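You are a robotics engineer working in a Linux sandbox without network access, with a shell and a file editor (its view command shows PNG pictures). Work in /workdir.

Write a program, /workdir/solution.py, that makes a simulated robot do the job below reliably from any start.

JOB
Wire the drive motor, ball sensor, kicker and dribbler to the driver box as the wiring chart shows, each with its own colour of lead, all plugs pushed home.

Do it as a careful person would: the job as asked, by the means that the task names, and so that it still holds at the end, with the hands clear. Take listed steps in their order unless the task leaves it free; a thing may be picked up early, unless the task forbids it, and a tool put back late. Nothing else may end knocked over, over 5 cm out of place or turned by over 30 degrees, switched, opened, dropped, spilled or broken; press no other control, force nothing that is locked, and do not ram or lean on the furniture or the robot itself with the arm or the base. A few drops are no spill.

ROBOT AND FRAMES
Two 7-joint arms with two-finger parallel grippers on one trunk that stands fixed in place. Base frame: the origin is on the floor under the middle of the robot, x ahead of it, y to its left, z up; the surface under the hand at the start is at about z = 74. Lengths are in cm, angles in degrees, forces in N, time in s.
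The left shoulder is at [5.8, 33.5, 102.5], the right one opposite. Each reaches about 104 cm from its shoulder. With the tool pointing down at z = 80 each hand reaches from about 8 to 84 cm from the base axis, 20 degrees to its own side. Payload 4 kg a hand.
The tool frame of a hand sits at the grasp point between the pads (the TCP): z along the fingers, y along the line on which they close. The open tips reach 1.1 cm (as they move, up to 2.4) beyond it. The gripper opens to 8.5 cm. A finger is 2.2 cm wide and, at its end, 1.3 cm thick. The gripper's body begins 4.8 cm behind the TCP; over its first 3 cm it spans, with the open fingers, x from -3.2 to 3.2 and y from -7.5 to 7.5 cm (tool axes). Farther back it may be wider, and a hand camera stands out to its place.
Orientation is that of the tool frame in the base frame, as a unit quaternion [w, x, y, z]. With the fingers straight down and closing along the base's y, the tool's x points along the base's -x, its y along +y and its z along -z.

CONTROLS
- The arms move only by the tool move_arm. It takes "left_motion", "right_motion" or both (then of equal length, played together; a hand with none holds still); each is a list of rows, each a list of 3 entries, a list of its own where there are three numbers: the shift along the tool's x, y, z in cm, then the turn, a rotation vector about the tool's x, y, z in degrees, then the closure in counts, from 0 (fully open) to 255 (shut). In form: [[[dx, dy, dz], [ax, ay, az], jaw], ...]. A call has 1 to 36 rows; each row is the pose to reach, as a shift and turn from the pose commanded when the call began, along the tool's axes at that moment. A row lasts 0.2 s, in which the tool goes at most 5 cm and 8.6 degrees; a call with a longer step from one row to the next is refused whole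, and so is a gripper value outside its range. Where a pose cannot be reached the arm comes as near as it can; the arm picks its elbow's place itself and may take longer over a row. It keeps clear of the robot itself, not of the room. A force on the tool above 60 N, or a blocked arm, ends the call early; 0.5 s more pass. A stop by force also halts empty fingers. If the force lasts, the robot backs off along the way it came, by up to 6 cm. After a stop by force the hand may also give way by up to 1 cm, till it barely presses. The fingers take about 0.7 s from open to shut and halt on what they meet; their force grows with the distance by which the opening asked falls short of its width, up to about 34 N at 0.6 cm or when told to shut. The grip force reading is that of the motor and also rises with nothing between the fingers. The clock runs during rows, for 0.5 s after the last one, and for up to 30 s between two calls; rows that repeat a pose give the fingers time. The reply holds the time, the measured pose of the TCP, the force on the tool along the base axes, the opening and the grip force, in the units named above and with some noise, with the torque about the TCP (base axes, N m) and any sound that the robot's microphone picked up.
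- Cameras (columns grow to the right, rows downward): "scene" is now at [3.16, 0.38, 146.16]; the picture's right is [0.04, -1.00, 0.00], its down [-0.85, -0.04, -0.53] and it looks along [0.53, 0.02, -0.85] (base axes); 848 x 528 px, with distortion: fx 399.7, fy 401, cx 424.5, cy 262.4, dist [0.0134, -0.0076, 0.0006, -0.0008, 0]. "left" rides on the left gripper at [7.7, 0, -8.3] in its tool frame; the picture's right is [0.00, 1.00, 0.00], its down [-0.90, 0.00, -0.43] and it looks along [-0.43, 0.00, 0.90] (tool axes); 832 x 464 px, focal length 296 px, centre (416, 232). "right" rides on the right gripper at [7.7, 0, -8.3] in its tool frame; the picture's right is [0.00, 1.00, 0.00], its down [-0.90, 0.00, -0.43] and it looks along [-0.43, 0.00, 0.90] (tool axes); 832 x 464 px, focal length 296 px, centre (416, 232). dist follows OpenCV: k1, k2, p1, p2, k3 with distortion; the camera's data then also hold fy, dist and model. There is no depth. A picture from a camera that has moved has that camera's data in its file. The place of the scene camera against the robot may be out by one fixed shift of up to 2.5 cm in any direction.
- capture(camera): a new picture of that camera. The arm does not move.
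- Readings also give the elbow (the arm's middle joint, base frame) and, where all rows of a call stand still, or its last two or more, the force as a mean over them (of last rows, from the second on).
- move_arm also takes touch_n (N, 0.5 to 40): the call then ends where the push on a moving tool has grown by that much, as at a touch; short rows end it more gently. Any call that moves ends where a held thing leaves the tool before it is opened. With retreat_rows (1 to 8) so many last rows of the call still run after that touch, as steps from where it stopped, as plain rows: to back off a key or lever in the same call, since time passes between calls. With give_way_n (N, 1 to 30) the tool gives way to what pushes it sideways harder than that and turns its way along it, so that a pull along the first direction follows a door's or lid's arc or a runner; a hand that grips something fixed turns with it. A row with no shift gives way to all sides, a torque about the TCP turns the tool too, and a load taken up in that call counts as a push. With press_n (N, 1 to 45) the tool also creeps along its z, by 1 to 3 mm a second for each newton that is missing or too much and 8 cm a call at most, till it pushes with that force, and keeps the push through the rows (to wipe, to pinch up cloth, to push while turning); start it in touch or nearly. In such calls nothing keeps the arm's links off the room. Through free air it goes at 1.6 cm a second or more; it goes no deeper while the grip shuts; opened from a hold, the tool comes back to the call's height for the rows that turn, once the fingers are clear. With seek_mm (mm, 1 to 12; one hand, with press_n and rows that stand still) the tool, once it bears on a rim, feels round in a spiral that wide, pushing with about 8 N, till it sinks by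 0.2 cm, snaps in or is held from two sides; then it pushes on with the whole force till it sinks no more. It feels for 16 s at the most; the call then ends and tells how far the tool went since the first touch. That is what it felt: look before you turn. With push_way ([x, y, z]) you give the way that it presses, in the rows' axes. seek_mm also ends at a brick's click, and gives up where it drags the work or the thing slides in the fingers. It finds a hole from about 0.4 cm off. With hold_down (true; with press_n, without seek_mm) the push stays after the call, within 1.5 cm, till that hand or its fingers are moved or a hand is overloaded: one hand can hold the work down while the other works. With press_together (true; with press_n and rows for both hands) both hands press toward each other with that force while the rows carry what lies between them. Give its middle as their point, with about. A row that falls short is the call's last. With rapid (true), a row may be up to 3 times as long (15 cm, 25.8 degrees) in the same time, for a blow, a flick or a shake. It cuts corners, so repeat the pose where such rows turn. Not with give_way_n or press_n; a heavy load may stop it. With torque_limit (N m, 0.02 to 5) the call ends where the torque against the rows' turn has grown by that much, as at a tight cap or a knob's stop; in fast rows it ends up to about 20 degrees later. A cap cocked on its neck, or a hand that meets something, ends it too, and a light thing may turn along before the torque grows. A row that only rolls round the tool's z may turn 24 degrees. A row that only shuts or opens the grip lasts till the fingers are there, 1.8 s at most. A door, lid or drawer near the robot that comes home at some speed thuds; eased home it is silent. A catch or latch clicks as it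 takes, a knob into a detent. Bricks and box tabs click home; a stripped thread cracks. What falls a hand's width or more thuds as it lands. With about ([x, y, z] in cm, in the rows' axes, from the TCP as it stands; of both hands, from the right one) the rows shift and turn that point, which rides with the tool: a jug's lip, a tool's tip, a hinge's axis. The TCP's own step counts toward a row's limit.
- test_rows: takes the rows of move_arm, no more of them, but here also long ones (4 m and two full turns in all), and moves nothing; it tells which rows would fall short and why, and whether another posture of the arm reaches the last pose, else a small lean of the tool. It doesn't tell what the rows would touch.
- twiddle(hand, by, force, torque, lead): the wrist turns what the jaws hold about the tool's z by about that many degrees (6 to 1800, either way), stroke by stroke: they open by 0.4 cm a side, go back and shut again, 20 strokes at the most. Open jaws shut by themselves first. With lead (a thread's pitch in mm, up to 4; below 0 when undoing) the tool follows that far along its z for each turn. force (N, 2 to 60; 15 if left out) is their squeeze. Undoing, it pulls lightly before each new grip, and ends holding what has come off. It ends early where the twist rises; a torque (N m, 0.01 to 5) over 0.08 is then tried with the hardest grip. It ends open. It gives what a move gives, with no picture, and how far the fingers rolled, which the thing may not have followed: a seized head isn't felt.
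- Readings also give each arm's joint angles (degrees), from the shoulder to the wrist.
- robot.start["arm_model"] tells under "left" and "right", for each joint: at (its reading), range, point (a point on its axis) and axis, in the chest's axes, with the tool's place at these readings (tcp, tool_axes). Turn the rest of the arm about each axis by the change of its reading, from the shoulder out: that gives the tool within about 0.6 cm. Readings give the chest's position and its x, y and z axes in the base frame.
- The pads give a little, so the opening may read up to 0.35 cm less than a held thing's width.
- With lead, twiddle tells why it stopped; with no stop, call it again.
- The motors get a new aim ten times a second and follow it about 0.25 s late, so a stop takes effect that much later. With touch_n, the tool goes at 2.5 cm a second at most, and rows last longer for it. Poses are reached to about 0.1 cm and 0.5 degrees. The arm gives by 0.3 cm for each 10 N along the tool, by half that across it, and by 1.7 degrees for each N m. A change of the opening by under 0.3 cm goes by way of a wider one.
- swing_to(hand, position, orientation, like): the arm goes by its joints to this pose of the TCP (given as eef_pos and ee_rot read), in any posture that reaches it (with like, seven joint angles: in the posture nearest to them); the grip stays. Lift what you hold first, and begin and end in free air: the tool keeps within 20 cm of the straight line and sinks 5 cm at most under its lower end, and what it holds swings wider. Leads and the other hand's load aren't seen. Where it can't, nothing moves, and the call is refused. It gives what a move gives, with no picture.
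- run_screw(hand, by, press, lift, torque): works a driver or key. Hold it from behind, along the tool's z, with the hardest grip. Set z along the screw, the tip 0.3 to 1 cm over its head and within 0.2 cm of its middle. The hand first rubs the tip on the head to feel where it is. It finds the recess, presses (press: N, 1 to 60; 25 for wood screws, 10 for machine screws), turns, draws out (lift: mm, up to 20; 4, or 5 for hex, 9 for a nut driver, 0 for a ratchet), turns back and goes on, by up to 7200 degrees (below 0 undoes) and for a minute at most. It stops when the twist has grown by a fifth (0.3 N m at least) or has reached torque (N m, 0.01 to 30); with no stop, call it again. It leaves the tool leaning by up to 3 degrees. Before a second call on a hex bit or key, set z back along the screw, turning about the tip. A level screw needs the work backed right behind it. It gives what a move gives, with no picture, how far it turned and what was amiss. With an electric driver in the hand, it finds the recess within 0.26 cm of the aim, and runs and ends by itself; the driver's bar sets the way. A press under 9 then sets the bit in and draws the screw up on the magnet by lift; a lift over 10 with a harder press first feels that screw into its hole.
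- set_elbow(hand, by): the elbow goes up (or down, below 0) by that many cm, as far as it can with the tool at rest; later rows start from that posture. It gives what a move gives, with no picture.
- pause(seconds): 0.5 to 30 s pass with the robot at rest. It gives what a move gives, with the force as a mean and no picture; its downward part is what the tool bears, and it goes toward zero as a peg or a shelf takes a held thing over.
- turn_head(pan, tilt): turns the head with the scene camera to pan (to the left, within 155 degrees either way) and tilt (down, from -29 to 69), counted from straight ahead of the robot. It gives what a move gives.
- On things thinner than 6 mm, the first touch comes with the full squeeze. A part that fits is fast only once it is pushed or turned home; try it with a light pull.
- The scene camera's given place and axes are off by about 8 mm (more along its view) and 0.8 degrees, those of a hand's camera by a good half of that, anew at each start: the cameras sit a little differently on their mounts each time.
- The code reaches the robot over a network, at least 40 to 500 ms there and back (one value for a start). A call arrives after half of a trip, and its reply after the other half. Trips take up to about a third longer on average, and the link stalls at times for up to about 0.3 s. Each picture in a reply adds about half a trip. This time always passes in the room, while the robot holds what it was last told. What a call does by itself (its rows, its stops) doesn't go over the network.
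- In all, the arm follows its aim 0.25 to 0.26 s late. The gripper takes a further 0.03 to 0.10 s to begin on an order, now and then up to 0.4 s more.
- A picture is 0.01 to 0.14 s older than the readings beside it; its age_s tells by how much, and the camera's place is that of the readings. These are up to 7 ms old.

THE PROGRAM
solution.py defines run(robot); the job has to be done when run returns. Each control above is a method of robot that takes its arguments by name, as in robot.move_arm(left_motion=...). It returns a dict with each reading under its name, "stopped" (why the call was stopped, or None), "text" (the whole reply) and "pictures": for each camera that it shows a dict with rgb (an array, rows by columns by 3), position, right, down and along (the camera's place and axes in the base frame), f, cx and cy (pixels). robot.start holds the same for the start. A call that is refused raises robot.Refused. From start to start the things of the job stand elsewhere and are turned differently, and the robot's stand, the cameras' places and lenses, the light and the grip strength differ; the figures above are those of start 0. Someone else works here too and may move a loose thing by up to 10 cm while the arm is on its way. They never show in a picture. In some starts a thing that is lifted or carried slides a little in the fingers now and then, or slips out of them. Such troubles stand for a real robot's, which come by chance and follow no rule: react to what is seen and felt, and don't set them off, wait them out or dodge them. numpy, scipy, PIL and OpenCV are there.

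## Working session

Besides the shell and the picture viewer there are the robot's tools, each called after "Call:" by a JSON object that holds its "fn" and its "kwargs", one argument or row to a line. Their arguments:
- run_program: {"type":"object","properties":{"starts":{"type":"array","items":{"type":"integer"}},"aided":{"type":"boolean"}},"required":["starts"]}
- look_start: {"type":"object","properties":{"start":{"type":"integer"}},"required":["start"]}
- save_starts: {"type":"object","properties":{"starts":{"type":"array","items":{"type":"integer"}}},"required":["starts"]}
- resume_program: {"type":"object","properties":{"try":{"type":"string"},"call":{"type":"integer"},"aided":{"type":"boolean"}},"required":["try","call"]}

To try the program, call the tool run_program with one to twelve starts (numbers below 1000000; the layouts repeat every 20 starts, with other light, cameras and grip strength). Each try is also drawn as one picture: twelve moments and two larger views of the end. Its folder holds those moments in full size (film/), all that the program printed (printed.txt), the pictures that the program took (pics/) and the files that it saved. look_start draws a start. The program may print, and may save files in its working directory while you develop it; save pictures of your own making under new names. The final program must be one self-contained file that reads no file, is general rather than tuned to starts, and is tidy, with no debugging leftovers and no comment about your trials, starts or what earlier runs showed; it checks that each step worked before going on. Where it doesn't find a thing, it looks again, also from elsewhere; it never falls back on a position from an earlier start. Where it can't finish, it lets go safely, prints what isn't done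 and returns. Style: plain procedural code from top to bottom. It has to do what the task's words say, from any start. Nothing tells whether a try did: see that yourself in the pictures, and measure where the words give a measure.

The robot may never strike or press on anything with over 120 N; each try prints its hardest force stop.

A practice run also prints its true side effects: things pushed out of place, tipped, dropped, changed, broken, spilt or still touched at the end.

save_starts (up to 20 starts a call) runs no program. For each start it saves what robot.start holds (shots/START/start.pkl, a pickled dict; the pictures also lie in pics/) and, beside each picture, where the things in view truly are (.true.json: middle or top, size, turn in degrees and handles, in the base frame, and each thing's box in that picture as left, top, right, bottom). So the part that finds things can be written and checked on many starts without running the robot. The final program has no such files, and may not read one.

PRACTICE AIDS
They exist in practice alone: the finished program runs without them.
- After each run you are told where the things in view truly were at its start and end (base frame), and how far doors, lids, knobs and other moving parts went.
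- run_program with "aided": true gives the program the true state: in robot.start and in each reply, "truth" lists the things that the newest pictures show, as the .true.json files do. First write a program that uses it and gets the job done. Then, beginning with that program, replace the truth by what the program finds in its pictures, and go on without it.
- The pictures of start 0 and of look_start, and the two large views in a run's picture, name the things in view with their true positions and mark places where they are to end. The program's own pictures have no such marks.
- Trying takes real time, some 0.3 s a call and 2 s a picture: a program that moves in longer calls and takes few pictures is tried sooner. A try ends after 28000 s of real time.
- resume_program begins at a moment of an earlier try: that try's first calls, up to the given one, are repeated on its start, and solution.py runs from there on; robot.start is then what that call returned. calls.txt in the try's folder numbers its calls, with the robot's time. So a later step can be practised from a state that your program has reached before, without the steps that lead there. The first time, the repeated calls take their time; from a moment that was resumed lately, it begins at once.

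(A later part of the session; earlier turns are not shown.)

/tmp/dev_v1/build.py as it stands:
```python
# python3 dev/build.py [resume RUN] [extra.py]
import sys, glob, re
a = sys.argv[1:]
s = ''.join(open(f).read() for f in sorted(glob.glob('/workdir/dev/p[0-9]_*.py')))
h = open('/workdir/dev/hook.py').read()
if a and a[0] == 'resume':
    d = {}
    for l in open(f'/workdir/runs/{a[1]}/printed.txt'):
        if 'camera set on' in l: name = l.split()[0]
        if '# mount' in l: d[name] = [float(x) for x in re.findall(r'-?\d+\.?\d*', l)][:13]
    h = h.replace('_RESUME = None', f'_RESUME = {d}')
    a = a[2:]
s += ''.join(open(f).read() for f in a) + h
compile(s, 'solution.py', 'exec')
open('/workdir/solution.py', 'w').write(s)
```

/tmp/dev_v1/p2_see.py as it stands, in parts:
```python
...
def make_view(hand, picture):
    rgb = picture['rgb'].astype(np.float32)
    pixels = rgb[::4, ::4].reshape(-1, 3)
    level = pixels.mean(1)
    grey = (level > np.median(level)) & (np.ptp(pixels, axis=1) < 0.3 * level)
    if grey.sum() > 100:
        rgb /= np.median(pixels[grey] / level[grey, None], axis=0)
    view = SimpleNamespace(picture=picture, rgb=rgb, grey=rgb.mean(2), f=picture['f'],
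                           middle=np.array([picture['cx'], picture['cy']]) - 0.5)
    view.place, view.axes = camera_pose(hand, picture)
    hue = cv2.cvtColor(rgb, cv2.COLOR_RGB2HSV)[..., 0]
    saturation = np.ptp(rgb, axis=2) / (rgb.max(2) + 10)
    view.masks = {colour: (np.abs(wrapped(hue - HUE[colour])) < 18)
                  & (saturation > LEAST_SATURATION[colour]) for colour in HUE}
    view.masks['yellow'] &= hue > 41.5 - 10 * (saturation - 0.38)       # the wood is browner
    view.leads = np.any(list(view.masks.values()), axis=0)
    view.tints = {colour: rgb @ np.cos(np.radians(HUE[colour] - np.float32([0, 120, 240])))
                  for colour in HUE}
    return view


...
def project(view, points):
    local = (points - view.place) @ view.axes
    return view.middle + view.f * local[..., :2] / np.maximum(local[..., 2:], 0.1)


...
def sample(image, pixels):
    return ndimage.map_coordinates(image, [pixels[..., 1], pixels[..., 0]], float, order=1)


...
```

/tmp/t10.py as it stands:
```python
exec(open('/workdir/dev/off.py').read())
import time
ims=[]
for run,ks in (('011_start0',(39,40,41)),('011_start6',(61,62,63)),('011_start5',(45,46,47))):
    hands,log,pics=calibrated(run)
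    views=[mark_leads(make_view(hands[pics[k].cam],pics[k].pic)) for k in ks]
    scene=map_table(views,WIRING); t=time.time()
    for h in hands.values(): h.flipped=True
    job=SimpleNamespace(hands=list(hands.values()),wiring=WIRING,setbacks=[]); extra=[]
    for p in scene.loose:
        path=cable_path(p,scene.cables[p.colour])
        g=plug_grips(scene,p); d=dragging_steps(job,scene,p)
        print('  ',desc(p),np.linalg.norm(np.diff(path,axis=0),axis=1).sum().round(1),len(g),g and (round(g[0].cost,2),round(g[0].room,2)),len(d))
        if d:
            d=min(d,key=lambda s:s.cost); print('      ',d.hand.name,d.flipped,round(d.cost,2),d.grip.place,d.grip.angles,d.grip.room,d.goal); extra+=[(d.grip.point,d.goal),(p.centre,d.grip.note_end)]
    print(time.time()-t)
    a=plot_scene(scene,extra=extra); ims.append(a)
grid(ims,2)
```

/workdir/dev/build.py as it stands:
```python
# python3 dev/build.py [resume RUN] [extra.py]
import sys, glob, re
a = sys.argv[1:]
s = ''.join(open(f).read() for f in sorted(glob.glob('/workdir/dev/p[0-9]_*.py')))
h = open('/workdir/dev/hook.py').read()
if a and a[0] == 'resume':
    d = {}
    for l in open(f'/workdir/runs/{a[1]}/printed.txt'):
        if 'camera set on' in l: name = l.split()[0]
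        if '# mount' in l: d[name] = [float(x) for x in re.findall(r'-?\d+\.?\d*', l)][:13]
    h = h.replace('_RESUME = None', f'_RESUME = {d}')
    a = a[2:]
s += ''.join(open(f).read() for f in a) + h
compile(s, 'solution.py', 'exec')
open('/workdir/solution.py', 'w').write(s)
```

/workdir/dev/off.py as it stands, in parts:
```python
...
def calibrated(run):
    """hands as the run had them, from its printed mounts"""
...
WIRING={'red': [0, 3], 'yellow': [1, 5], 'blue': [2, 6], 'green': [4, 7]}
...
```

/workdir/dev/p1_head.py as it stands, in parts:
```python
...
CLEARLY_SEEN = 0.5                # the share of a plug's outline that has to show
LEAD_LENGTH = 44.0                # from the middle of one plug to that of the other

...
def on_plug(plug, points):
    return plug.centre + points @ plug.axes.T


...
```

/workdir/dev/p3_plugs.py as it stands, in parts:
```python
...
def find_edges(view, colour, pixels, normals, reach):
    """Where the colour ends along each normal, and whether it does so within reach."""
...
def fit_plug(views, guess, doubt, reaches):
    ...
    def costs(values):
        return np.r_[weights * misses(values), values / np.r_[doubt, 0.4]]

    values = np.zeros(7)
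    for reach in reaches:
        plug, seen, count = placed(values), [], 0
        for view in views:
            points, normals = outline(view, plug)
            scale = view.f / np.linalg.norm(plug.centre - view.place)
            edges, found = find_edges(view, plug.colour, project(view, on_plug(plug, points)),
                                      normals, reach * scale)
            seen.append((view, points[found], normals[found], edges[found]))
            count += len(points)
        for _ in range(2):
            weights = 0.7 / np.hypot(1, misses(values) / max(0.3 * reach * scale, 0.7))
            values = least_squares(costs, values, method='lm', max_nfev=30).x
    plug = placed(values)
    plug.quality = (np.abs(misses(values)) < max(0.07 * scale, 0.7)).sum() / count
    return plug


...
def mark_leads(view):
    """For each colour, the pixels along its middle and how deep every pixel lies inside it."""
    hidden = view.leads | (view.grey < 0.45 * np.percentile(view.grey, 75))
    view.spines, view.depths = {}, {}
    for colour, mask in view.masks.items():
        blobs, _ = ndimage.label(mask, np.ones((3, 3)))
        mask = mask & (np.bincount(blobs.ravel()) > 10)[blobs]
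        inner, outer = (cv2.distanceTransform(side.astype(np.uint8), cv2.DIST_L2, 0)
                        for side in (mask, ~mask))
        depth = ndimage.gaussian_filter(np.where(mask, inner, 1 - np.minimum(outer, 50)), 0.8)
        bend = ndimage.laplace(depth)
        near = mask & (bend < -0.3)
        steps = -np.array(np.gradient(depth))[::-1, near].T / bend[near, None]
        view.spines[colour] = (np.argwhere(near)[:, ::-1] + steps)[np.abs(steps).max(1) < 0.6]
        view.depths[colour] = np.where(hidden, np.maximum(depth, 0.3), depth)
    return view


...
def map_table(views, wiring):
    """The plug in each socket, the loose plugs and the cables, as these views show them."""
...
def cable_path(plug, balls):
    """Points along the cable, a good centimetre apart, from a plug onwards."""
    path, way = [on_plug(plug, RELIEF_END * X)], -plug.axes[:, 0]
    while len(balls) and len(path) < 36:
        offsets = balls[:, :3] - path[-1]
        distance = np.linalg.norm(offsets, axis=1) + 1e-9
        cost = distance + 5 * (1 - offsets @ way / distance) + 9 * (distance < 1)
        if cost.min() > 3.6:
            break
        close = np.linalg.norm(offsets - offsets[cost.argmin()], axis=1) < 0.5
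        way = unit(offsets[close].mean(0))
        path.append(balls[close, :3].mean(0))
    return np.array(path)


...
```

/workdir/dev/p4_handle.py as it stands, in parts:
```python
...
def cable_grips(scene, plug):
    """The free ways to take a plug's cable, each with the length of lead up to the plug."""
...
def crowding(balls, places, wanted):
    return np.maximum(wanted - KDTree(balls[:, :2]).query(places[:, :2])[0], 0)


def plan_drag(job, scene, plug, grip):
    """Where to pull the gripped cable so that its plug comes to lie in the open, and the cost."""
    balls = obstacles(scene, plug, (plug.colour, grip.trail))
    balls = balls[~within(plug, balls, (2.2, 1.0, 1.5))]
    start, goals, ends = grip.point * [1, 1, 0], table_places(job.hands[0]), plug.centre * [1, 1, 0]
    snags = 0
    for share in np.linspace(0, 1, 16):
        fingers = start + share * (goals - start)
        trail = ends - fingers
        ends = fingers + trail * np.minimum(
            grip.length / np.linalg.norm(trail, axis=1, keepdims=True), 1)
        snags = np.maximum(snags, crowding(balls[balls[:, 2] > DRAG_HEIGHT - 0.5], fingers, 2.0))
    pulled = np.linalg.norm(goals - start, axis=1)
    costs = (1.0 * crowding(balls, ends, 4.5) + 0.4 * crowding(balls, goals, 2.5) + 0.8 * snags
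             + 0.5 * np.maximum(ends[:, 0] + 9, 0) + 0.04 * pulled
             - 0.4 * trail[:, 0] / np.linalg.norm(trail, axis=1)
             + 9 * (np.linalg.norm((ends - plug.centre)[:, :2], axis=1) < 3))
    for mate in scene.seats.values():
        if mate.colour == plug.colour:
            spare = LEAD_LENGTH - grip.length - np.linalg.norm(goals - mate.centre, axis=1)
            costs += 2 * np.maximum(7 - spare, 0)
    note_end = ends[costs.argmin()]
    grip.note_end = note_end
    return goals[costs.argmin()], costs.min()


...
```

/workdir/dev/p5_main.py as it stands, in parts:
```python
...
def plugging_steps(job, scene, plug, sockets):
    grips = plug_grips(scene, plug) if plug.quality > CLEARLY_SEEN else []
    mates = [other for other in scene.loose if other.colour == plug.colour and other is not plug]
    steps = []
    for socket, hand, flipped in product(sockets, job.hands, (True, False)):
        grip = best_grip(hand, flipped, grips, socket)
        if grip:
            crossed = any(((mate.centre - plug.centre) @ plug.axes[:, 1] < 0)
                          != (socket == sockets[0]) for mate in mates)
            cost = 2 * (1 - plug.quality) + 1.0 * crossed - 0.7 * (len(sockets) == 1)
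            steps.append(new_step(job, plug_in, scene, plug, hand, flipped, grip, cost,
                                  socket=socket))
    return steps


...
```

View /workdir/v/a.png

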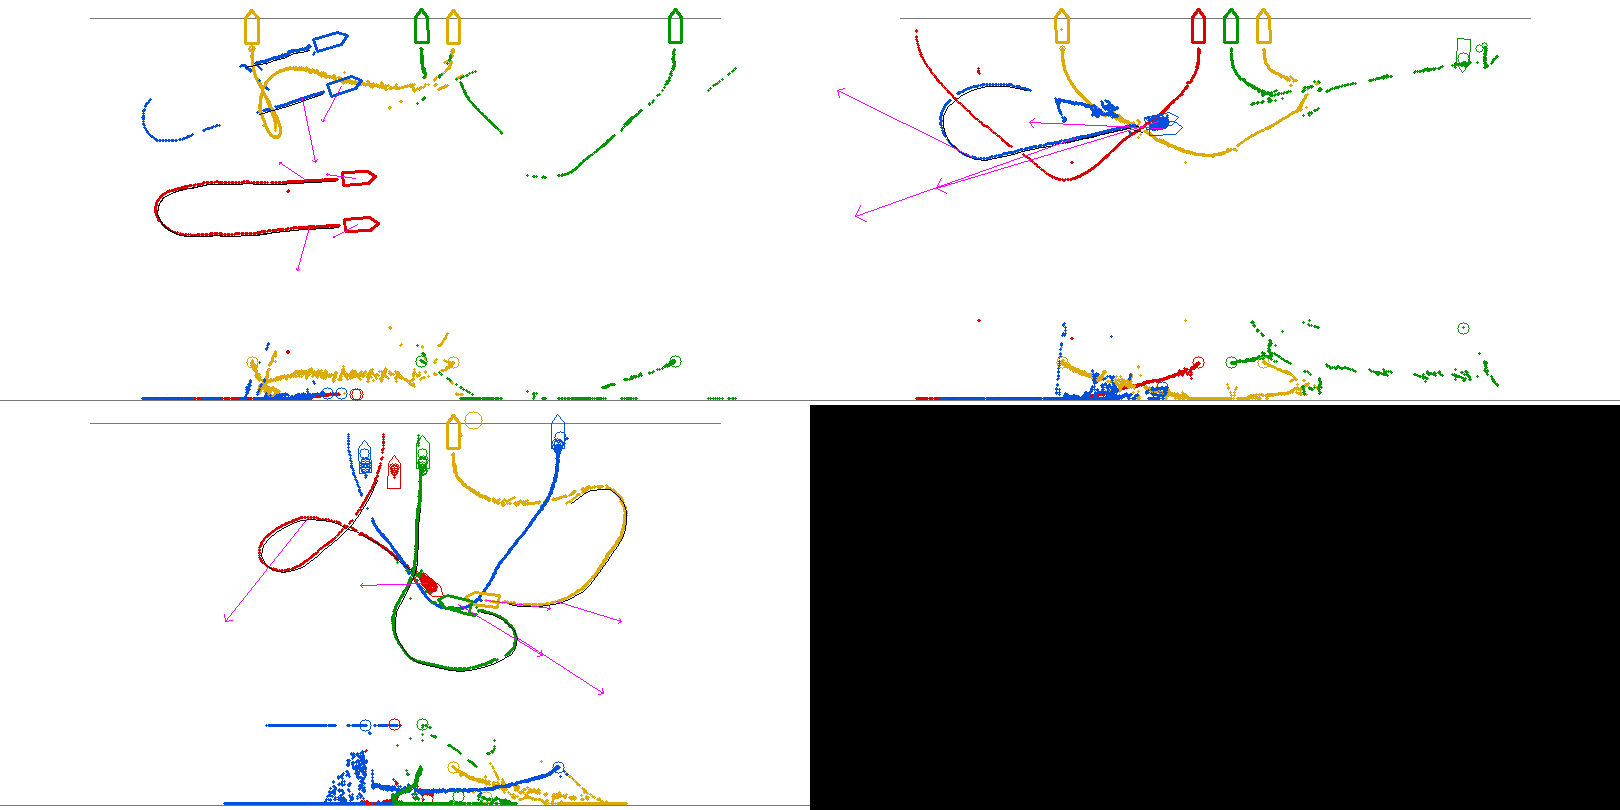

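```bash
cd /workdir; python3 - <<'E'
s=open('dev/p3_plugs.py').read()
old='''            edges, found = find_edges(view, plug.colour, project(view, on_plug(plug, points)),
                                      normals, reach * scale)
            seen.append((view, points[found], normals[found], edges[found]))
            count += len(points)
'''
new='''            pixels = project(view, on_plug(plug, points))
            edges, found = find_edges(view, plug.colour, pixels, normals, reach * scale)
            seen.append((view, points[found], normals[found], edges[found]))
            count += np.sum(found | (sample(~view.dark, pixels - 2 * normals) > 0.5))
'''
assert old in s; s=s.replace(old,new)
s=s.replace(".sum() / count",".sum() / max(count, 40)")
s=s.replace("    hidden = view.leads | (view.grey < 0.45 * np.percentile(view.grey, 75))\n","")
s=s.replace("np.where(hidden, np.maximum(depth, 0.3), depth)","np.where(view.leads | view.dark, np.maximum(depth, 0.3), depth)")
open('dev/p3_plugs.py','w').write(s)
s=open('dev/p2_see.py').read()
s=s.replace("    view.tints =","    view.dark = (view.grey < 0.45 * np.percentile(view.grey, 75)) & ~view.leads\n    view.tints =")
open('dev/p2_see.py','w').write(s)
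s=open('dev/p4_handle.py').read()
s=s.replace('''    snags = 0
''','''    hanging, snags = KDTree(balls[balls[:, 2] > DRAG_HEIGHT - 0.5, :2]), 0
''').replace("snags = np.maximum(snags, crowding(balls[balls[:, 2] > DRAG_HEIGHT - 0.5], fingers, 2.0))","snags = np.maximum(snags, 2.0 - hanging.query(fingers[:, :2])[0])")
s=s.replace('''    note_end = ends[costs.argmin()]
    grip.note_end = note_end
''','''    grip.note_end = ends[costs.argmin()]
''')
open('dev/p4_handle.py','w').write(s)
s=open('dev/p5_main.py').read()
s=s.replace('''    steps = []
    for grip in cable_grips(scene, plug):
        goal, cost = plan_drag(job, scene, plug, grip)
''','''    steps, plans = [], {}
    for grip in cable_grips(scene, plug):
        if grip.length not in plans:
            plans[grip.length] = plan_drag(job, scene, plug, grip)
        goal, cost = plans[grip.length]
''')
open('dev/p5_main.py','w').write(s)
E
sed -i 's/(p.centre,d.grip.note_end)/(p.centre,getattr(d.grip,"note_end",p.centre))/' /tmp/t10.py
python3 /tmp/t10.py; python3 - <<'E'
exec(open('/workdir/dev/off.py').read())
exec(open('dev/p3_plugs.py').read().replace('len(path) < 36','len(path) < 66'))
hands,log,pics=calibrated('011_start0')
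views=[mark_leads(make_view(hands[pics[k].cam],pics[k].pic)) for k in (39,40,41)]
scene=map_table(views,WIRING)
for p in scene.loose[:2]:
    path=cable_path(p,scene.cables[p.colour]); print(np.linalg.norm(np.diff(path,axis=0),axis=1).sum(),path[-1],p.centre)
E
python3 dev/build.py
```

```text
   red [-22.98   5.26   0.68] ypr [-86.9  -0.2   0.1] q 0.94 37.1 57 (0.0, np.float64(1.67)) 135
       left True 5.11 [-23.25  10.66   2.37] [-86.92   0.     0.  ] 0.5089347217890103 [-28.  12.   0.]
   red [-17.79   5.53   0.7 ] ypr [-86.6  -0.7   1.5] q 1.00 37.7 57 (0.0, np.float64(1.68)) 131
       left True 4.83 [-18.11  10.95   2.37] [-86.83   0.     0.  ] 0.4942523242436549 [-16.  14.   0.]
   blue [-7.61  7.07  0.74] ypr [-73.5  -1.4   2.1] q 0.90 7.4 0 [] 23
       left True 3.52 [-8.95 11.39  2.37] [-71.35   0.     0.  ] 0.37362355241875694 [-16.  10.   0.]
   blue [-2.65  8.58  0.72] ypr [-72.7  -0.6   1.9] q 1.00 7.5 0 [] 0
4.409897089004517
   blue [-11.47   6.32   0.72] ypr [-80.3   1.3  -1. ] q 0.56 35.7 0 [] 33
       right True 5.99 [-13.29  15.18   2.55] [103.24  12.     0.  ] 0.22033039887866707 [-22.  40.   0.]
   blue [-12.31   5.88   1.46] ypr [-86.   -0.6  -0.7] q 0.02 36.3 0 [] 30
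       left True 6.74 [-15.46  26.81   2.37] [-101.99    0.      0.  ] 0.7759638878702715 [-8. 42.  0.]
1.7132480144500732
   red [-17.79  -2.47   0.77] ypr [-130.     1.6    2. ] q 0.57 39.0 0 [] 125
       left True 7.54 [-10.54  10.71   2.37] [-90.04   0.     0.  ] 0.7120857329882715 [-12.  20.   0.]
   yellow [-19.68  -9.03   0.86] ypr [82.5  2.2  3.2] q 0.63 27.8 0 [] 257
       left True 5.13 [-19.85 -16.79   2.37] [105.7   0.    0. ] 1.3568226898535167 [-22. -24.  -0.]
   green [-20.19  -5.93   0.94] ypr [74.7  3.2  4.4] q 0.53 37.1 0 [] 156
       left True 5.96 [-23.76 -12.3    2.37] [4.22 0.   0.  ] 0.7410122476869243 [-24.  14.   0.]
5.880839824676514
42.01776593224386 [-17.97   8.5    0.63] [-22.98   5.26   0.68]
42.665573455597176 [-23.1    7.59   0.7 ] [-17.79   5.53   0.7 ]
```

```bash
cd /workdir; sed -i 's/LEAD_LENGTH = 44.0 /LEAD_LENGTH = 46.5 /' dev/p1_head.py; python3 dev/build.py
cat > dev/sum.sh <<'E'
#!/bin/bash
# compact list of steps per run
for d in /workdir/runs/$1*; do echo "== $(basename $d)"; grep -E "^plug_in|^drag_free|FAILED|stopped|refused|heard|out of reach|Not done|All eight|Error|# survey" $d/printed.txt | grep -v -E "it sank and bears|heard: snap" | sed -E 's/stopped ([0-9]+) stopped in row [0-9]+ \([a-z]+ hand\): (the force on the tool changed|.{30}).*/STOP\1:\2/; s/the force on the tool changed/t/; s/ with the / /; s/ hand//; s/ None//; s/# survey ([0-9]+).*/@\1/; s/plug_in //; s/drag_free/DRAG/; s/ \[.*\]$//' | tr -s ' #\n' ' '; echo; done
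E
chmod +x dev/sum.sh
```

```text
(no output)
```

Call:
{"fn": "run_program", "kwargs": {
  "starts": [0,1,3,5,6,9]
}}

```text
start 0: the program ran to its end; ended at 816 s after 387 calls; force stops 0; side effects: none; picture: runs/013_start0/film.png
truly, at the start (base frame, cm): red lead middle [32.9, 18.1, 74.3]; red plug middle [31.0, 5.3, 74.7], turned 102.0 degrees; red plug middle [36.2, 5.6, 74.7], turned 50.0 degrees; yellow lead middle [39.9, -27.3, 74.4]; yellow plug middle [41.5, -14.2, 74.7], turned -110.0 degrees; yellow plug middle [46.5, -15.8, 74.7], turned 178.0 degrees; blue lead middle [45.1, 20.0, 74.3]; blue plug middle [46.4, 7.1, 74.7], turned -179.0 degrees; blue plug middle [51.4, 8.6, 74.7], turned 164.0 degrees; green lead middle [40.6, -13.1, 74.3]; green plug middle [40.4, -0.1, 74.7], turned 121.0 degrees; green plug middle [45.5, -1.1, 74.7], turned 90.0 degrees; wiring chart middle [74.7, -3.2, 87.3], turned -88.0 degrees
truly, at the end (base frame, cm): red lead middle [42.3, 15.9, 76.4]; red plug middle [52.5, 1.8, 78.4], turned -31.0 degrees; red plug middle [52.5, 30.0, 78.4], turned 21.0 degrees; yellow lead middle [45.2, 2.3, 77.3]; yellow plug middle [52.8, -5.4, 78.3], turned -151.0 degrees; yellow plug middle [52.8, 17.0, 78.3], turned -116.0 degrees; blue lead middle [43.4, -10.0, 76.1]; blue plug middle [52.5, -17.0, 78.3], turned 27.0 degrees; blue plug middle [52.5, 5.3, 78.3], turned 92.0 degrees; green lead middle [43.1, -14.6, 76.0]; green plug middle [52.5, -1.8, 78.4], turned -164.0 degrees; green plug middle [52.5, -29.9, 78.4], turned 135.0 degrees
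'gap': 3.0, 'room': 2.17, 'cost': 0.0, 'end_angles': [0, 10, 0]}
  # pic 65 call 326
  # close yellow [-7.46, -11.67, 0.83] ypr [4.2, -0.4, -19.0] q 0.95 yellow [-7.45, -11.68, 0.84] ypr [4.3, -0.4, -19.3] q 1.00
  # grip {'place': [-7.99, -11.72, 2.67], 'angles': [4.26, 10.37, 0.0], 'gap': 3.0, 'room': 2.21, 'cost': 0.0, 'end_angles': [0, 10, 0]}
  # down [-0.01, 0.01, 0.05] [-0.1, -0.4, 1.3]
  # first 1.53 0.0 [-0.4, 0.1, -0.3]
  # gap 1.41 [0.1, -0.4, -0.2]
  # pic 66 call 338
  # hold [-0.24, -0.0, 1.97] 16.36 0.96 was [-0.21, 0.0, 1.95] 9.6
  # stopped 342 stopped in row 3 (left hand): it sank and bears again, or is held from two sides; the commanded pose is now th
  # 342 heard: snap
  # pushed -0.07 [-1.2, 0.1, -2.5] it sank and bears again, or is held from two sides; the comm
  # pic 67 call 345
  # seat 1 yellow [-1.39, 16.95, 4.25] ypr [0.9, -0.2, 1.9] q 1.00
  # pic 68 call 349
  # pic 69 call 352
  # pic 70 call 354
  # survey 745.6 {0: np.float64(-0.0), 1: np.float64(0.01), 2: np.float64(0.03), 3: np.float64(0.03), 4: np.float64(0.03), 6: np.float64(0.08), 7: np.float64(0.07)} 
      yellow [-28.27, -15.27, 0.7] ypr [-141.1, -0.5, 2.5] q 0.98
plug_in yellow with the left hand 5 None
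  # step True 2.73 [-28.27, -15.27, 0.7] {'place': [-27.83, -14.91, 2.65], 'angles': [-141.11, 10.51, 0.0], 'gap': 3.0, 'room': 2.27, 'cost': 0.0, 'end_angles': [0, 10, 0]}
  # pic 71 call 359
  # close yellow [-28.27, -15.25, 0.72] ypr [-141.0, -0.0, 3.2] q 0.98 yellow [-28.28, -15.25, 0.72] ypr [-141.2, 0.0, 2.5] q 1.00
  # grip {'place': [-27.86, -14.91, 2.64], 'angles': [-141.18, 9.99, 0.0], 'gap': 3.0, 'room': 2.28, 'cost': 0.0, 'end_angles': [0, 10, 0]}
  # down [0.01, -0.09, -0.04] [0.3, 0.2, 1.1]
  # first 1.51 0.0 [0.0, 0.2, 1.5]
  # gap 1.43 [-1.7, 1.3, 3.0]
  # pic 72 call 371
  # hold [-0.01, -0.0, 2.06] 6.95 1.0 was [-0.15, -0.0, 1.99] 9.66
  # stopped 374 stopped in row 3 (left hand): it sank and bears again, or is held from two sides; the commanded pose is now th
  # 374 heard: snap
  # pushed 0.12 [-0.7, -0.2, -1.2] it sank and bears again, or is held from two sides; the comm
  # pic 73 call 377
  # seat 5 yellow [-1.4, -5.41, 4.25] ypr [0.2, -0.1, 1.2] q 1.00
  # pic 74 call 380
  # pic 75 call 382
  # pic 76 call 384
  # survey 808.9 {0: np.float64(0.03), 1: np.float64(0.03), 2: np.float64(0.04), 3: np.float64(0.01), 4: np.float64(0.03), 5: np.float64(0.02), 6: np.float64(0.05), 7: np.float64(0.05)}
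All eight plugs are home.
  # wall 1129 cpu 123

start 1: the program ran to its end; ended at 2552 s after 1128 calls; force stops 0; side effects: none; picture: runs/013_start1/film.png
truly, at the start (base frame, cm): red lead middle [38.9, 20.9, 74.3]; red plug middle [42.1, 8.4, 74.7], turned 124.0 degrees; red plug middle [46.8, 10.6, 74.7], turned 72.0 degrees; yellow lead middle [41.2, -17.5, 74.3]; yellow plug middle [44.4, -4.3, 74.7], turned 3.0 degrees; yellow plug middle [48.7, -7.2, 74.7], turned -105.0 degrees; blue lead middle [61.0, 21.7, 74.3]; blue plug middle [57.1, 9.8, 74.7], turned 80.0 degrees; blue plug middle [62.1, 8.5, 74.7], turned 87.0 degrees; green lead middle [42.6, -31.0, 74.4]; green plug middle [39.6, -17.5, 74.7], turned -86.0 degrees; green plug middle [47.3, -19.2, 74.7], turned -96.0 degrees
truly, at the end (base frame, cm): red lead middle [40.0, 19.5, 74.3]; red plug middle [42.1, 8.3, 74.7], turned -94.0 degrees; red plug middle [45.2, 6.8, 74.7], turned 5.0 degrees; yellow lead middle [46.9, -3.6, 75.6]; yellow plug middle [52.0, 11.9, 74.9], turned -145.0 degrees; yellow plug middle [62.7, -10.4, 78.3], turned 24.0 degrees; blue lead middle [51.1, -11.1, 76.1]; blue plug middle [62.4, -22.0, 78.3], turned -141.0 degrees; blue plug middle [62.5, 0.4, 78.3], turned 126.0 degrees; green lead middle [52.3, -20.9, 76.4]; green plug middle [62.5, -6.8, 78.4], turned -154.0 degrees; green plug middle [62.5, -35.0, 78.3], turned 128.0 degrees
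3] q 0.98 yellow [-8.06, 21.87, 0.74] ypr [45.5, 0.0, 1.2] q 1.00
  # grip {'place': [-8.44, 21.48, 2.64], 'angles': [45.5, 9.96, 0.0], 'gap': 3.0, 'room': 2.31, 'cost': 0.0, 'end_angles': [0, 10, 0]}
  # down [-0.05, 0.07, -0.0] [-0.1, -0.1, -0.6]
  # first 1.53 0.0 [-0.6, 0.4, -0.3]
  # gap 1.39 [-0.1, -0.6, -0.5]
  # pic 194 call 1082
  # hold [-0.19, -0.0, 2.13] 4.25 0.98 was [-0.18, -0.0, 1.96] 10.26
  # stopped 1085 stopped in row 3 (right hand): it sank and bears again, or is held from two sides; the commanded pose is now t
  # pushed 0.46 [-1.6, 0.0, -0.3]  it sank and bears again, or is held from two sides; the com
  # pic 195 call 1087
  # hold [-0.18, 0.0, 2.15] 4.27 1.0 was [-0.19, -0.0, 2.13] 4.25
  # pushed 0.46 [-4.0, -3.8, -6.4] None
  # pic 196 call 1092
  # hold [-0.27, -0.0, 2.08] 2.38 1.0 was [-0.18, 0.0, 2.15] 4.27
  # stopped 1096 stopped in row 3 (right hand): it sank and bears again, or is held from two sides; the commanded pose is now t
  # 1096 right hand out of reach, approached as far as the arm can: row 3 (row 3: joint 4 at its end (1 is at the shoulder); short by 0.0 cm and 0.0 degrees)
  # pushed 0.4 [-2.7, -3.5, 1.8]  it sank and bears again, or is held from two sides; the com
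  # FAILED
  # pic 197 call 1105
  # 1106 right hand out of reach, approached as far as the arm can: row 4 (row 4: joint 6 at its end (1 is at the shoulder); short by 1.7 cm and 2.0 degrees)
  # pic 198 call 1107
  # pic 199 call 1110
  # survey 2503.4 {2: np.float64(-0.02), 4: np.float64(-0.04), 5: np.float64(0.02), 6: np.float64(0.07), 7: np.float64(0.01)} 
      red [-18.84, 11.58, 0.77] ypr [-73.4, -1.5, 1.5] q 0.99 
      red [-21.92, 13.27, 0.77] ypr [-62.7, -1.6, 0.8] q 0.99 
      yellow [-7.99, 15.92, 0.82] ypr [27.2, 0.4, 3.8] q 0.98
drag_free yellow with the right hand None [-16.  14.   0.]
  # step True 3.12 [-7.99, 15.92, 0.82] {'place': [-11.96, 13.81, 2.37], 'angles': [35.53, 0.0, 0.0], 'gap': 1.6, 'room': 1.05, 'cost': 0.39, 'point': [-11.96, 13.81, 0.39], 'length': 4.55, 'note_end': [-11.53, 14.82, 0.0]}
  # pic 200 call 1114
  # cable grip [-11.96, 13.82, 2.37] [35.33, 0.0, 0.0] 1.03 4.53
  # stopped 1117 stopped in row 10 (right hand): the force on the tool changed by as much as was asked; the commanded pose now 
  # down [-0.03, -0.07, 0.03] [0.4, -0.9, 0.2]
  # first 0.59 0.1 [0.6, 0.3, 0.3]
  # gap 0.22 [-0.1, -0.7, 0.0]
  # dragged True [-15.94, 13.89, 4.4] 0.22 [-0.1, 0.3, 0.9]
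Not done: too many attempts.
  # wall 3953 cpu 423

start 3: the program ran to its end; ended at 1552 s after 677 calls; force stops 0; side effects: none; picture: runs/013_start3/film.png
truly, at the start (base frame, cm): red lead middle [40.5, 6.0, 74.3]; red plug middle [41.1, -7.0, 74.7], turned -99.0 degrees; red plug middle [46.0, -5.8, 74.7], turned 123.0 degrees; yellow lead middle [60.4, -28.4, 74.3]; yellow plug middle [55.4, -16.5, 74.7], turned -80.0 degrees; yellow plug middle [60.4, -15.0, 74.7], turned 39.0 degrees; blue lead middle [49.5, 7.8, 74.3]; blue plug middle [53.1, -4.6, 74.7], turned -66.0 degrees; blue plug middle [57.8, -2.2, 74.7], turned 151.0 degrees; green lead middle [44.7, -29.7, 74.3]; green plug middle [41.5, -17.1, 74.7], turned 175.0 degrees; green plug middle [46.7, -16.9, 74.7], turned 108.0 degrees
truly, at the end (base frame, cm): red lead middle [52.3, 5.8, 76.4]; red plug middle [62.5, -8.2, 78.4], turned 16.0 degrees; red plug middle [62.5, 20.0, 78.3], turned 85.0 degrees; yellow lead middle [51.3, -3.0, 76.2]; yellow plug middle [62.8, 7.0, 78.3], turned -81.0 degrees; yellow plug middle [62.8, -15.3, 78.3], turned 84.0 degrees; blue lead middle [51.5, -16.2, 76.0]; blue plug middle [62.5, -27.0, 78.3], turned 54.0 degrees; blue plug middle [62.5, -4.5, 78.3], turned 68.0 degrees; green lead middle [53.4, -24.3, 76.6]; green plug middle [62.5, -11.8, 78.3], turned -108.0 degrees; green plug middle [62.5, -39.9, 78.3], turned 133.0 degrees
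4, -3.1] q 0.99
drag_free red with the right hand None [-26.  26.   0.]
  # step True 5.93 [-20.88, 1.53, 0.75] {'place': [-20.23, 14.93, 2.37], 'angles': [-74.23, 0.0, 0.0], 'gap': 1.6, 'room': 1.37, 'cost': 0.99, 'point': [-20.23, 14.93, 0.53], 'length': 13.77, 'note_end': [-22.49, 12.69, 0.0]}
  # pic 130 call 627
  # cable grip [-19.97, 13.91, 2.37] [-78.26, 0.0, 0.0] 1.2 12.74
  # down [-0.0, -0.01, -0.01] [-0.9, 0.4, 0.0]
  # first 0.59 0.1 [-0.9, -0.3, -0.2]
  # gap 0.24 [0.1, -0.6, -0.3]
  # dragged True [-26.07, 26.04, 4.44] 0.24 [-0.1, 0.1, -0.4]
  # pic 131 call 640
  # 641 right hand out of reach, approached as far as the arm can: row 5 (row 5: joint 5, 6 at its end (1 is at the shoulder); short by 2.7 cm and 2.0 degrees)
  # pic 132 call 642
  # pic 133 call 645
  # survey 1487.2 {0: np.float64(-0.05), 1: np.float64(-0.04), 2: np.float64(-0.06), 4: np.float64(-0.01), 5: np.float64(-0.04), 6: np.float64(-0.04), 7: np.float64(-0.07)} 
      red [-19.73, 14.97, 0.77] ypr [-72.9, -1.5, 1.6] q 1.00
plug_in red with the right hand 3 None
  # step True 1.67 [-19.73, 14.97, 0.77] {'place': [-19.9, 15.53, 2.66], 'angles': [-72.93, 11.49, 0.0], 'gap': 3.0, 'room': 1.12, 'cost': 0.0, 'end_angles': [0, 10, 0]}
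  # pic 134 call 650
  # close red [-19.75, 15.02, 0.71] ypr [-72.6, -0.0, 2.3] q 0.99 red [-19.77, 15.05, 0.71] ypr [-72.6, 0.0, 2.0] q 1.00
  # grip {'place': [-19.93, 15.57, 2.64], 'angles': [-72.63, 9.99, 0.0], 'gap': 3.0, 'room': 1.22, 'cost': 0.0, 'end_angles': [0, 10, 0]}
  # down [0.03, -0.07, -0.13] [0.1, -0.7, -0.4]
  # first 1.54 0.0 [-0.3, -0.4, -0.2]
  # gap 1.4 [0.2, 0.1, 0.3]
  # pic 135 call 660
  # hold [-0.21, 0.0, 1.89] 8.72 1.0 was [-0.16, -0.0, 1.87] 9.87
  # stopped 663 stopped in row 3 (right hand): it sank and bears again, or is held from two sides; the commanded pose is now t
  # 663 heard: snap
  # pushed 0.03 [-0.7, 0.6, 0.4]  it sank and bears again, or is held from two sides; the com
  # pic 136 call 666
  # seat 3 red [-1.35, 1.79, 4.25] ypr [0.2, 0.0, -1.0] q 1.00
  # pic 137 call 669
  # 670 right hand out of reach, approached as far as the arm can: row 5 (row 5: joint 6 at its end (1 is at the shoulder); short by 2.6 cm and 2.0 degrees)
  # pic 138 call 671
  # pic 139 call 674
  # survey 1546.5 {0: np.float64(-0.04), 1: np.float64(-0.04), 2: np.float64(-0.05), 3: np.float64(-0.08), 4: np.float64(-0.01), 5: np.float64(-0.04), 6: np.float64(-0.04), 7: np.float64(-0.08)}
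All eight plugs are home.
  # wall 2283 cpu 254

start 5: the program ran to its end; ended at 985 s after 444 calls; force stops 0; side effects: none; picture: runs/013_start5/film.png
truly, at the start (base frame, cm): red lead middle [38.5, 28.2, 74.3]; red plug middle [32.4, 16.8, 74.7], turned 82.0 degrees; red plug middle [37.3, 15.3, 74.7], turned 30.0 degrees; yellow lead middle [49.3, -19.9, 74.3]; yellow plug middle [42.5, -8.6, 74.7], turned -78.0 degrees; yellow plug middle [47.4, -6.8, 74.7], turned -66.0 degrees; blue lead middle [53.5, 30.4, 74.3]; blue plug middle [46.0, 19.7, 74.7], turned 140.0 degrees; blue plug middle [50.8, 17.6, 74.7], turned 123.0 degrees; green lead middle [33.2, -12.8, 74.3]; green plug middle [33.8, 0.2, 74.7], turned 158.0 degrees; green plug middle [38.8, -1.1, 74.7], turned 91.0 degrees; wiring chart middle [79.0, 13.2, 87.3], turned -91.0 degrees
truly, at the end (base frame, cm): red lead middle [29.2, 45.2, 74.4]; red plug middle [31.1, 33.5, 74.7], turned 104.0 degrees; red plug middle [28.7, 32.1, 74.8], turned -91.0 degrees; yellow lead middle [44.9, -5.9, 75.2]; yellow plug middle [57.8, -0.4, 78.3], turned -39.0 degrees; yellow plug middle [38.1, -7.3, 74.7], turned 42.0 degrees; blue lead middle [53.3, 2.8, 76.8]; blue plug middle [57.5, 10.4, 78.4], turned -6.0 degrees; blue plug middle [57.5, -12.0, 78.4], turned -41.0 degrees; green lead middle [47.3, -10.9, 76.4]; green plug middle [57.5, 3.2, 78.4], turned -159.0 degrees; green plug middle [57.5, -25.0, 78.4], turned 175.0 degrees
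 1.00
drag_free yellow with the right hand None [-26.   8.   0.]
  # step True 6.07 [-20.96, -12.17, 0.68] {'place': [-18.09, -9.31, 2.37], 'angles': [158.11, 0.0, 0.0], 'gap': 1.6, 'room': 0.67, 'cost': 0.9, 'point': [-18.09, -9.31, 0.88], 'length': 10.65, 'note_end': [-23.02, -2.22, 0.0]}
  # pic 71 call 380
  # FAILED
  # pic 72 call 386
  # 387 right hand out of reach, approached as far as the arm can: row 5 (row 5: joint 6 at its end (1 is at the shoulder); short by 3.3 cm and 3.0 degrees)
  # pic 73 call 388
  # pic 74 call 390
  # survey 874.9 {2: np.float64(-0.12), 4: np.float64(-0.07), 5: np.float64(-0.06), 6: np.float64(-0.08), 7: np.float64(-0.03)} 
      red [-26.06, 14.66, 0.62] ypr [-94.0, -1.0, 1.8] q 0.99 
      red [-29.46, 16.87, 0.59] ypr [-116.0, 1.6, 0.5] q 1.00 
      yellow [-20.98, -12.18, 0.65] ypr [-47.9, -2.4, -2.9] q 1.00
drag_free red with the left hand None [-32.  44.   0.]
  # step True 7.47 [-26.06, 14.66, 0.62] {'place': [-25.34, 31.19, 2.55], 'angles': [-92.04, 12.0, 0.0], 'gap': 1.6, 'room': 0.67, 'cost': 1.38, 'point': [-25.36, 30.7, 0.19], 'length': 16.11}
  # pic 75 call 399
  # cable grip [-25.37, 30.69, 2.37] [-92.15, 0.0, 0.0] 0.69 16.13
  # down [-0.05, 0.1, 0.02] [0.5, 0.0, -0.1]
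  # first 0.43 0.3 [0.7, -0.8, 0.3]
  # gap 0.35 [0.3, 0.0, 1.6]
  # dragged True [-32.25, 43.81, 4.23] 0.35 [-0.2, -0.5, 0.3]
  # pic 76 call 416
  # pic 77 call 418
  # pic 78 call 421
  # survey 938.8 {2: np.float64(-0.07), 4: np.float64(-0.04), 5: np.float64(-0.02), 6: np.float64(-0.04), 7: np.float64(0.02)} 
      red [-27.82, 28.52, 0.66] ypr [-71.2, -1.3, -0.3] q 0.97 
      red [-30.23, 27.2, 0.57] ypr [-91.4, 0.7, 1.4] q 0.95 
      yellow [-21.03, -12.15, 0.68] ypr [-48.0, -1.4, -3.8] q 0.99
drag_free red with the left hand None [-20.  40.   0.]
  # step True 8.68 [-30.23, 27.2, 0.57] {'place': [-29.7, 34.32, 2.55], 'angles': [-93.18, 12.0, 0.0], 'gap': 1.6, 'room': 0.03, 'cost': 2.31, 'point': [-29.73, 33.83, 0.19], 'length': 6.78, 'note_end': [-24.9, 35.31, 0.0]}
  # pic 79 call 428
  # FAILED
  # pic 80 call 434
  # pic 81 call 437
  # pic 82 call 440
  # survey 974.9 {2: np.float64(-0.07), 4: np.float64(-0.03), 5: np.float64(-0.03), 6: np.float64(-0.03), 7: np.float64(0.0)} 
      red [-27.82, 28.51, 0.67] ypr [-71.0, -0.7, -0.4] q 0.97 
      red [-30.24, 27.19, 0.56] ypr [-91.1, 0.8, -0.9] q 0.94 
      yellow [-21.03, -12.15, 0.72] ypr [-47.9, -1.8, -3.1] q 1.00
Not done: no loose plug can be taken.
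  # wall 1190 cpu 192

start 6: the program ran to its end; ended at 1381 s after 671 calls; force stops 0; side effects: none; picture: runs/013_start6/film.png
truly, at the start (base frame, cm): red lead middle [35.0, 26.3, 74.3]; red plug middle [25.0, 18.0, 74.7], turned -152.0 degrees; red plug middle [29.1, 14.8, 74.7], turned 37.0 degrees; yellow lead middle [34.9, -13.2, 74.4]; yellow plug middle [40.3, -1.1, 74.7], turned -45.0 degrees; yellow plug middle [44.5, -4.2, 74.7], turned -38.0 degrees; blue lead middle [30.7, 13.9, 74.3]; blue plug middle [29.2, 0.9, 74.7], turned 114.0 degrees; blue plug middle [34.3, 2.0, 74.7], turned 13.0 degrees; green lead middle [29.1, -24.3, 74.3]; green plug middle [24.9, -12.0, 74.7], turned 174.0 degrees; green plug middle [30.1, -11.3, 74.7], turned 108.0 degrees; wiring chart middle [72.5, 4.3, 87.3], turned -99.0 degrees
truly, at the end (base frame, cm): red lead middle [37.1, 16.2, 76.0]; red plug middle [47.5, 1.9, 78.3], turned 101.0 degrees; red plug middle [47.5, 30.0, 78.3], turned -127.0 degrees; yellow lead middle [42.3, -0.6, 76.5]; yellow plug middle [47.7, 16.9, 78.3], turned -75.0 degrees; yellow plug middle [47.8, -5.4, 78.3], turned -72.0 degrees; blue lead middle [41.8, -10.4, 77.7]; blue plug middle [47.5, -17.0, 78.4], turned -9.0 degrees; blue plug middle [47.5, 5.3, 78.3], turned -109.0 degrees; green lead middle [42.8, -15.4, 77.2]; green plug middle [47.5, -1.9, 78.3], turned -92.0 degrees; green plug middle [47.5, -29.9, 78.3], turned 115.0 degrees
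[-1.4, -29.89, 4.25] ypr [-3.1, 0.1, 1.6] q 0.98
  # pic 112 call 602
  # pic 113 call 605
  # pic 114 call 607
  # survey 1251.0 {0: np.float64(0.06), 1: np.float64(0.06), 2: np.float64(-0.03), 3: np.float64(0.0), 4: np.float64(0.01), 5: np.float64(0.03), 7: np.float64(-0.01)} 
      blue [-18.51, 2.55, 0.75] ypr [174.2, -1.4, -0.7] q 0.87
drag_free blue with the right hand None [-20. -10.   0.]
  # step True 5.12 [-18.51, 2.55, 0.75] {'place': [-14.16, 2.08, 2.37], 'angles': [174.44, 0.0, 0.0], 'gap': 1.6, 'room': 0.69, 'cost': 0.48, 'point': [-14.16, 2.08, 0.72], 'length': 4.37, 'note_end': [-18.72, -5.82, 0.0]}
  # pic 115 call 612
  # cable grip [-13.94, 1.99, 2.37] [174.26, 0.0, 0.0] 0.74 4.57
  # down [0.03, 0.08, 0.01] [0.8, 0.0, 0.7]
  # first 0.51 0.0 [-0.9, 0.1, 0.3]
  # gap 0.2 [0.7, -0.3, -0.2]
  # dragged True [-19.91, -10.11, 4.32] 0.2 [0.1, 0.5, 0.0]
  # pic 116 call 629
  # pic 117 call 632
  # pic 118 call 634
  # survey 1306.7 {0: np.float64(0.02), 1: np.float64(0.03), 2: np.float64(-0.04), 3: np.float64(-0.01), 4: np.float64(-0.02), 5: np.float64(-0.01), 7: np.float64(-0.02)} 
      blue [-23.0, -2.3, 0.74] ypr [-161.0, -1.7, -0.6] q 1.00
plug_in blue with the right hand 6 None
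  # step True 2.06 [-23.0, -2.3, 0.74] {'place': [-22.43, -2.11, 2.66], 'angles': [198.97, 11.7, 0.0], 'gap': 3.0, 'room': 1.96, 'cost': 0.0, 'end_angles': [0, 10, 0]}
  # pic 119 call 640
  # close blue [-22.99, -2.34, 0.69] ypr [-160.9, -0.4, -0.5] q 0.79 blue [-22.95, -2.4, 0.69] ypr [-161.0, -0.4, -0.4] q 1.00
  # grip {'place': [-22.41, -2.21, 2.65], 'angles': [199.04, 10.39, 0.0], 'gap': 3.0, 'room': 1.88, 'cost': 0.0, 'end_angles': [0, 10, 0]}
  # down [-0.03, 0.05, 0.16] [-0.9, -0.1, 0.0]
  # first 1.53 0.0 [-0.3, -0.8, -0.5]
  # gap 1.41 [0.0, 0.2, 0.6]
  # pic 120 call 652
  # hold [-0.18, 0.0, 2.24] 9.07 1.0 was [-0.16, 0.0, 2.18] 10.21
  # stopped 657 stopped in row 3 (right hand): it sank and bears again, or is held from two sides; the commanded pose is now t
  # 657 heard: snap
  # pushed 0.0 [-1.3, 0.0, -0.7]  it sank and bears again, or is held from two sides; the com
  # pic 121 call 660
  # seat 6 blue [-1.36, -17.01, 4.25] ypr [-0.0, -0.0, 0.7] q 1.00
  # pic 122 call 663
  # pic 123 call 665
  # pic 124 call 667
  # survey 1372.7 {0: np.float64(0.03), 1: np.float64(0.06), 2: np.float64(-0.02), 3: np.float64(0.0), 4: np.float64(-0.0), 5: np.float64(0.01), 6: np.float64(-0.01), 7: np.float64(0.0)}
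All eight plugs are home.
  # wall 1808 cpu 217

start 9: the program ran to its end; ended at 1449 s after 594 calls; force stops 0; side effects: none; picture: runs/013_start9/film.png
truly, at the start (base frame, cm): red lead middle [27.1, 19.5, 74.3]; red plug middle [27.3, 6.5, 74.7], turned 111.0 degrees; red plug middle [32.4, 7.6, 74.7], turned 59.0 degrees; yellow lead middle [49.0, -14.2, 74.3]; yellow plug middle [42.5, -3.4, 74.7], turned -75.0 degrees; yellow plug middle [47.2, -1.0, 74.7], turned 116.0 degrees; blue lead middle [51.5, 34.8, 74.3]; blue plug middle [47.6, 23.8, 74.7], turned -18.0 degrees; blue plug middle [52.2, 21.3, 74.7], turned 138.0 degrees; green lead middle [45.5, -25.0, 74.3]; green plug middle [41.7, -12.6, 74.7], turned 177.0 degrees; green plug middle [46.9, -12.1, 74.7], turned -99.0 degrees; wiring chart middle [80.8, 12.7, 87.3], turned -90.0 degrees
truly, at the end (base frame, cm): red lead middle [42.3, 21.0, 76.2]; red plug middle [52.5, 6.8, 78.4], turned -2.0 degrees; red plug middle [52.5, 35.0, 78.3], turned -95.0 degrees; yellow lead middle [43.2, 11.6, 76.1]; yellow plug middle [52.8, 22.0, 78.3], turned 107.0 degrees; yellow plug middle [52.8, -0.4, 78.3], turned -74.0 degrees; blue lead middle [45.2, 0.6, 77.1]; blue plug middle [52.5, -11.9, 78.3], turned -75.0 degrees; blue plug middle [52.5, 10.4, 78.3], turned -5.0 degrees; green lead middle [42.7, -8.8, 75.9]; green plug middle [52.5, 3.3, 78.3], turned -62.0 degrees; green plug middle [52.5, -24.8, 78.3], turned 67.0 degrees
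 7 at its end (1 is at the shoulder); short by 1.6 cm and 6.0 degrees)
  # FAILED
  # pic 96 call 538
  # pic 97 call 540
  # pic 98 call 542
  # survey 1312.1 {0: np.float64(0.0), 2: np.float64(-0.02), 3: np.float64(-0.02), 4: np.float64(-0.0), 5: np.float64(0.01), 6: np.float64(-0.0), 7: np.float64(0.0)} 
      yellow [-13.53, -7.54, 0.99] ypr [63.6, -0.3, 3.4] q 0.57
drag_free yellow with the left hand None [-14.  14.   0.]
  # step True 10.42 [-13.53, -7.54, 0.99] {'place': [-18.74, -20.86, 2.55], 'angles': [-67.29, 12.0, 0.0], 'gap': 1.6, 'room': 0.31, 'cost': 1.72, 'point': [-18.54, -21.32, 0.2], 'length': 15.52}
  # pic 99 call 546
  # cable grip [-18.17, -22.1, 2.37] [-60.09, 0.0, 0.0] 0.64 16.32
  # down [0.06, -0.05, 0.1] [0.3, -0.1, -0.1]
  # first 0.56 0.0 [-0.7, -0.9, -0.3]
  # gap 0.34 [-0.4, 0.2, 0.4]
  # dragged True [-14.02, 13.81, 4.37] 0.34 [0.1, 0.8, 0.3]
  # pic 100 call 558
  # pic 101 call 560
  # pic 102 call 562
  # survey 1371.4 {0: np.float64(0.01), 2: np.float64(0.0), 3: np.float64(-0.01), 4: np.float64(0.02), 5: np.float64(0.01), 6: np.float64(0.02), 7: np.float64(0.05)} 
      yellow [-16.35, 1.73, 1.17] ypr [-94.1, 3.3, 2.8] q 0.82
plug_in yellow with the left hand 1 None
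  # step True 1.87 [-16.35, 1.73, 1.17] {'place': [-16.32, 2.15, 3.04], 'angles': [-94.1, 6.73, 0.0], 'gap': 3.0, 'room': 0.34, 'cost': 0.24, 'end_angles': [0, 10, 0]}
  # pic 103 call 566
  # close yellow [-16.33, 1.77, 1.05] ypr [-93.8, 4.6, 6.0] q 0.79 yellow [-16.32, 1.81, 1.06] ypr [-93.7, 4.7, 6.8] q 0.83
  # grip {'place': [-16.29, 2.22, 3.28], 'angles': [-93.66, 5.31, 0.0], 'gap': 3.0, 'room': 0.58, 'cost': 0.53, 'end_angles': [0, 10, 0]}
  # down [0.01, -0.03, -0.02] [0.6, 0.6, -0.5]
  # first 1.58 0.1 [0.6, 0.2, 0.1]
  # gap 1.48 [0.5, -0.9, 0.5]
  # pic 104 call 577
  # hold [-0.16, 0.0, 2.33] 11.85 1.0 was [-0.18, -0.0, 2.26] 9.72
  # stopped 580 stopped in row 3 (left hand): it sank and bears again, or is held from two sides; the commanded pose is now th
  # 580 heard: snap
  # pushed 0.05 [-0.8, 0.0, -0.9] it sank and bears again, or is held from two sides; the comm
  # pic 105 call 583
  # seat 1 yellow [-1.36, 16.97, 4.25] ypr [0.5, -0.0, 4.5] q 1.00
  # pic 106 call 586
  # pic 107 call 588
  # pic 108 call 590
  # survey 1439.8 {0: np.float64(0.03), 1: np.float64(0.0), 2: np.float64(0.01), 3: np.float64(0.02), 4: np.float64(0.02), 5: np.float64(0.02), 6: np.float64(0.01), 7: np.float64(0.05)}
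All eight plugs are home.
  # wall 1597 cpu 178
```

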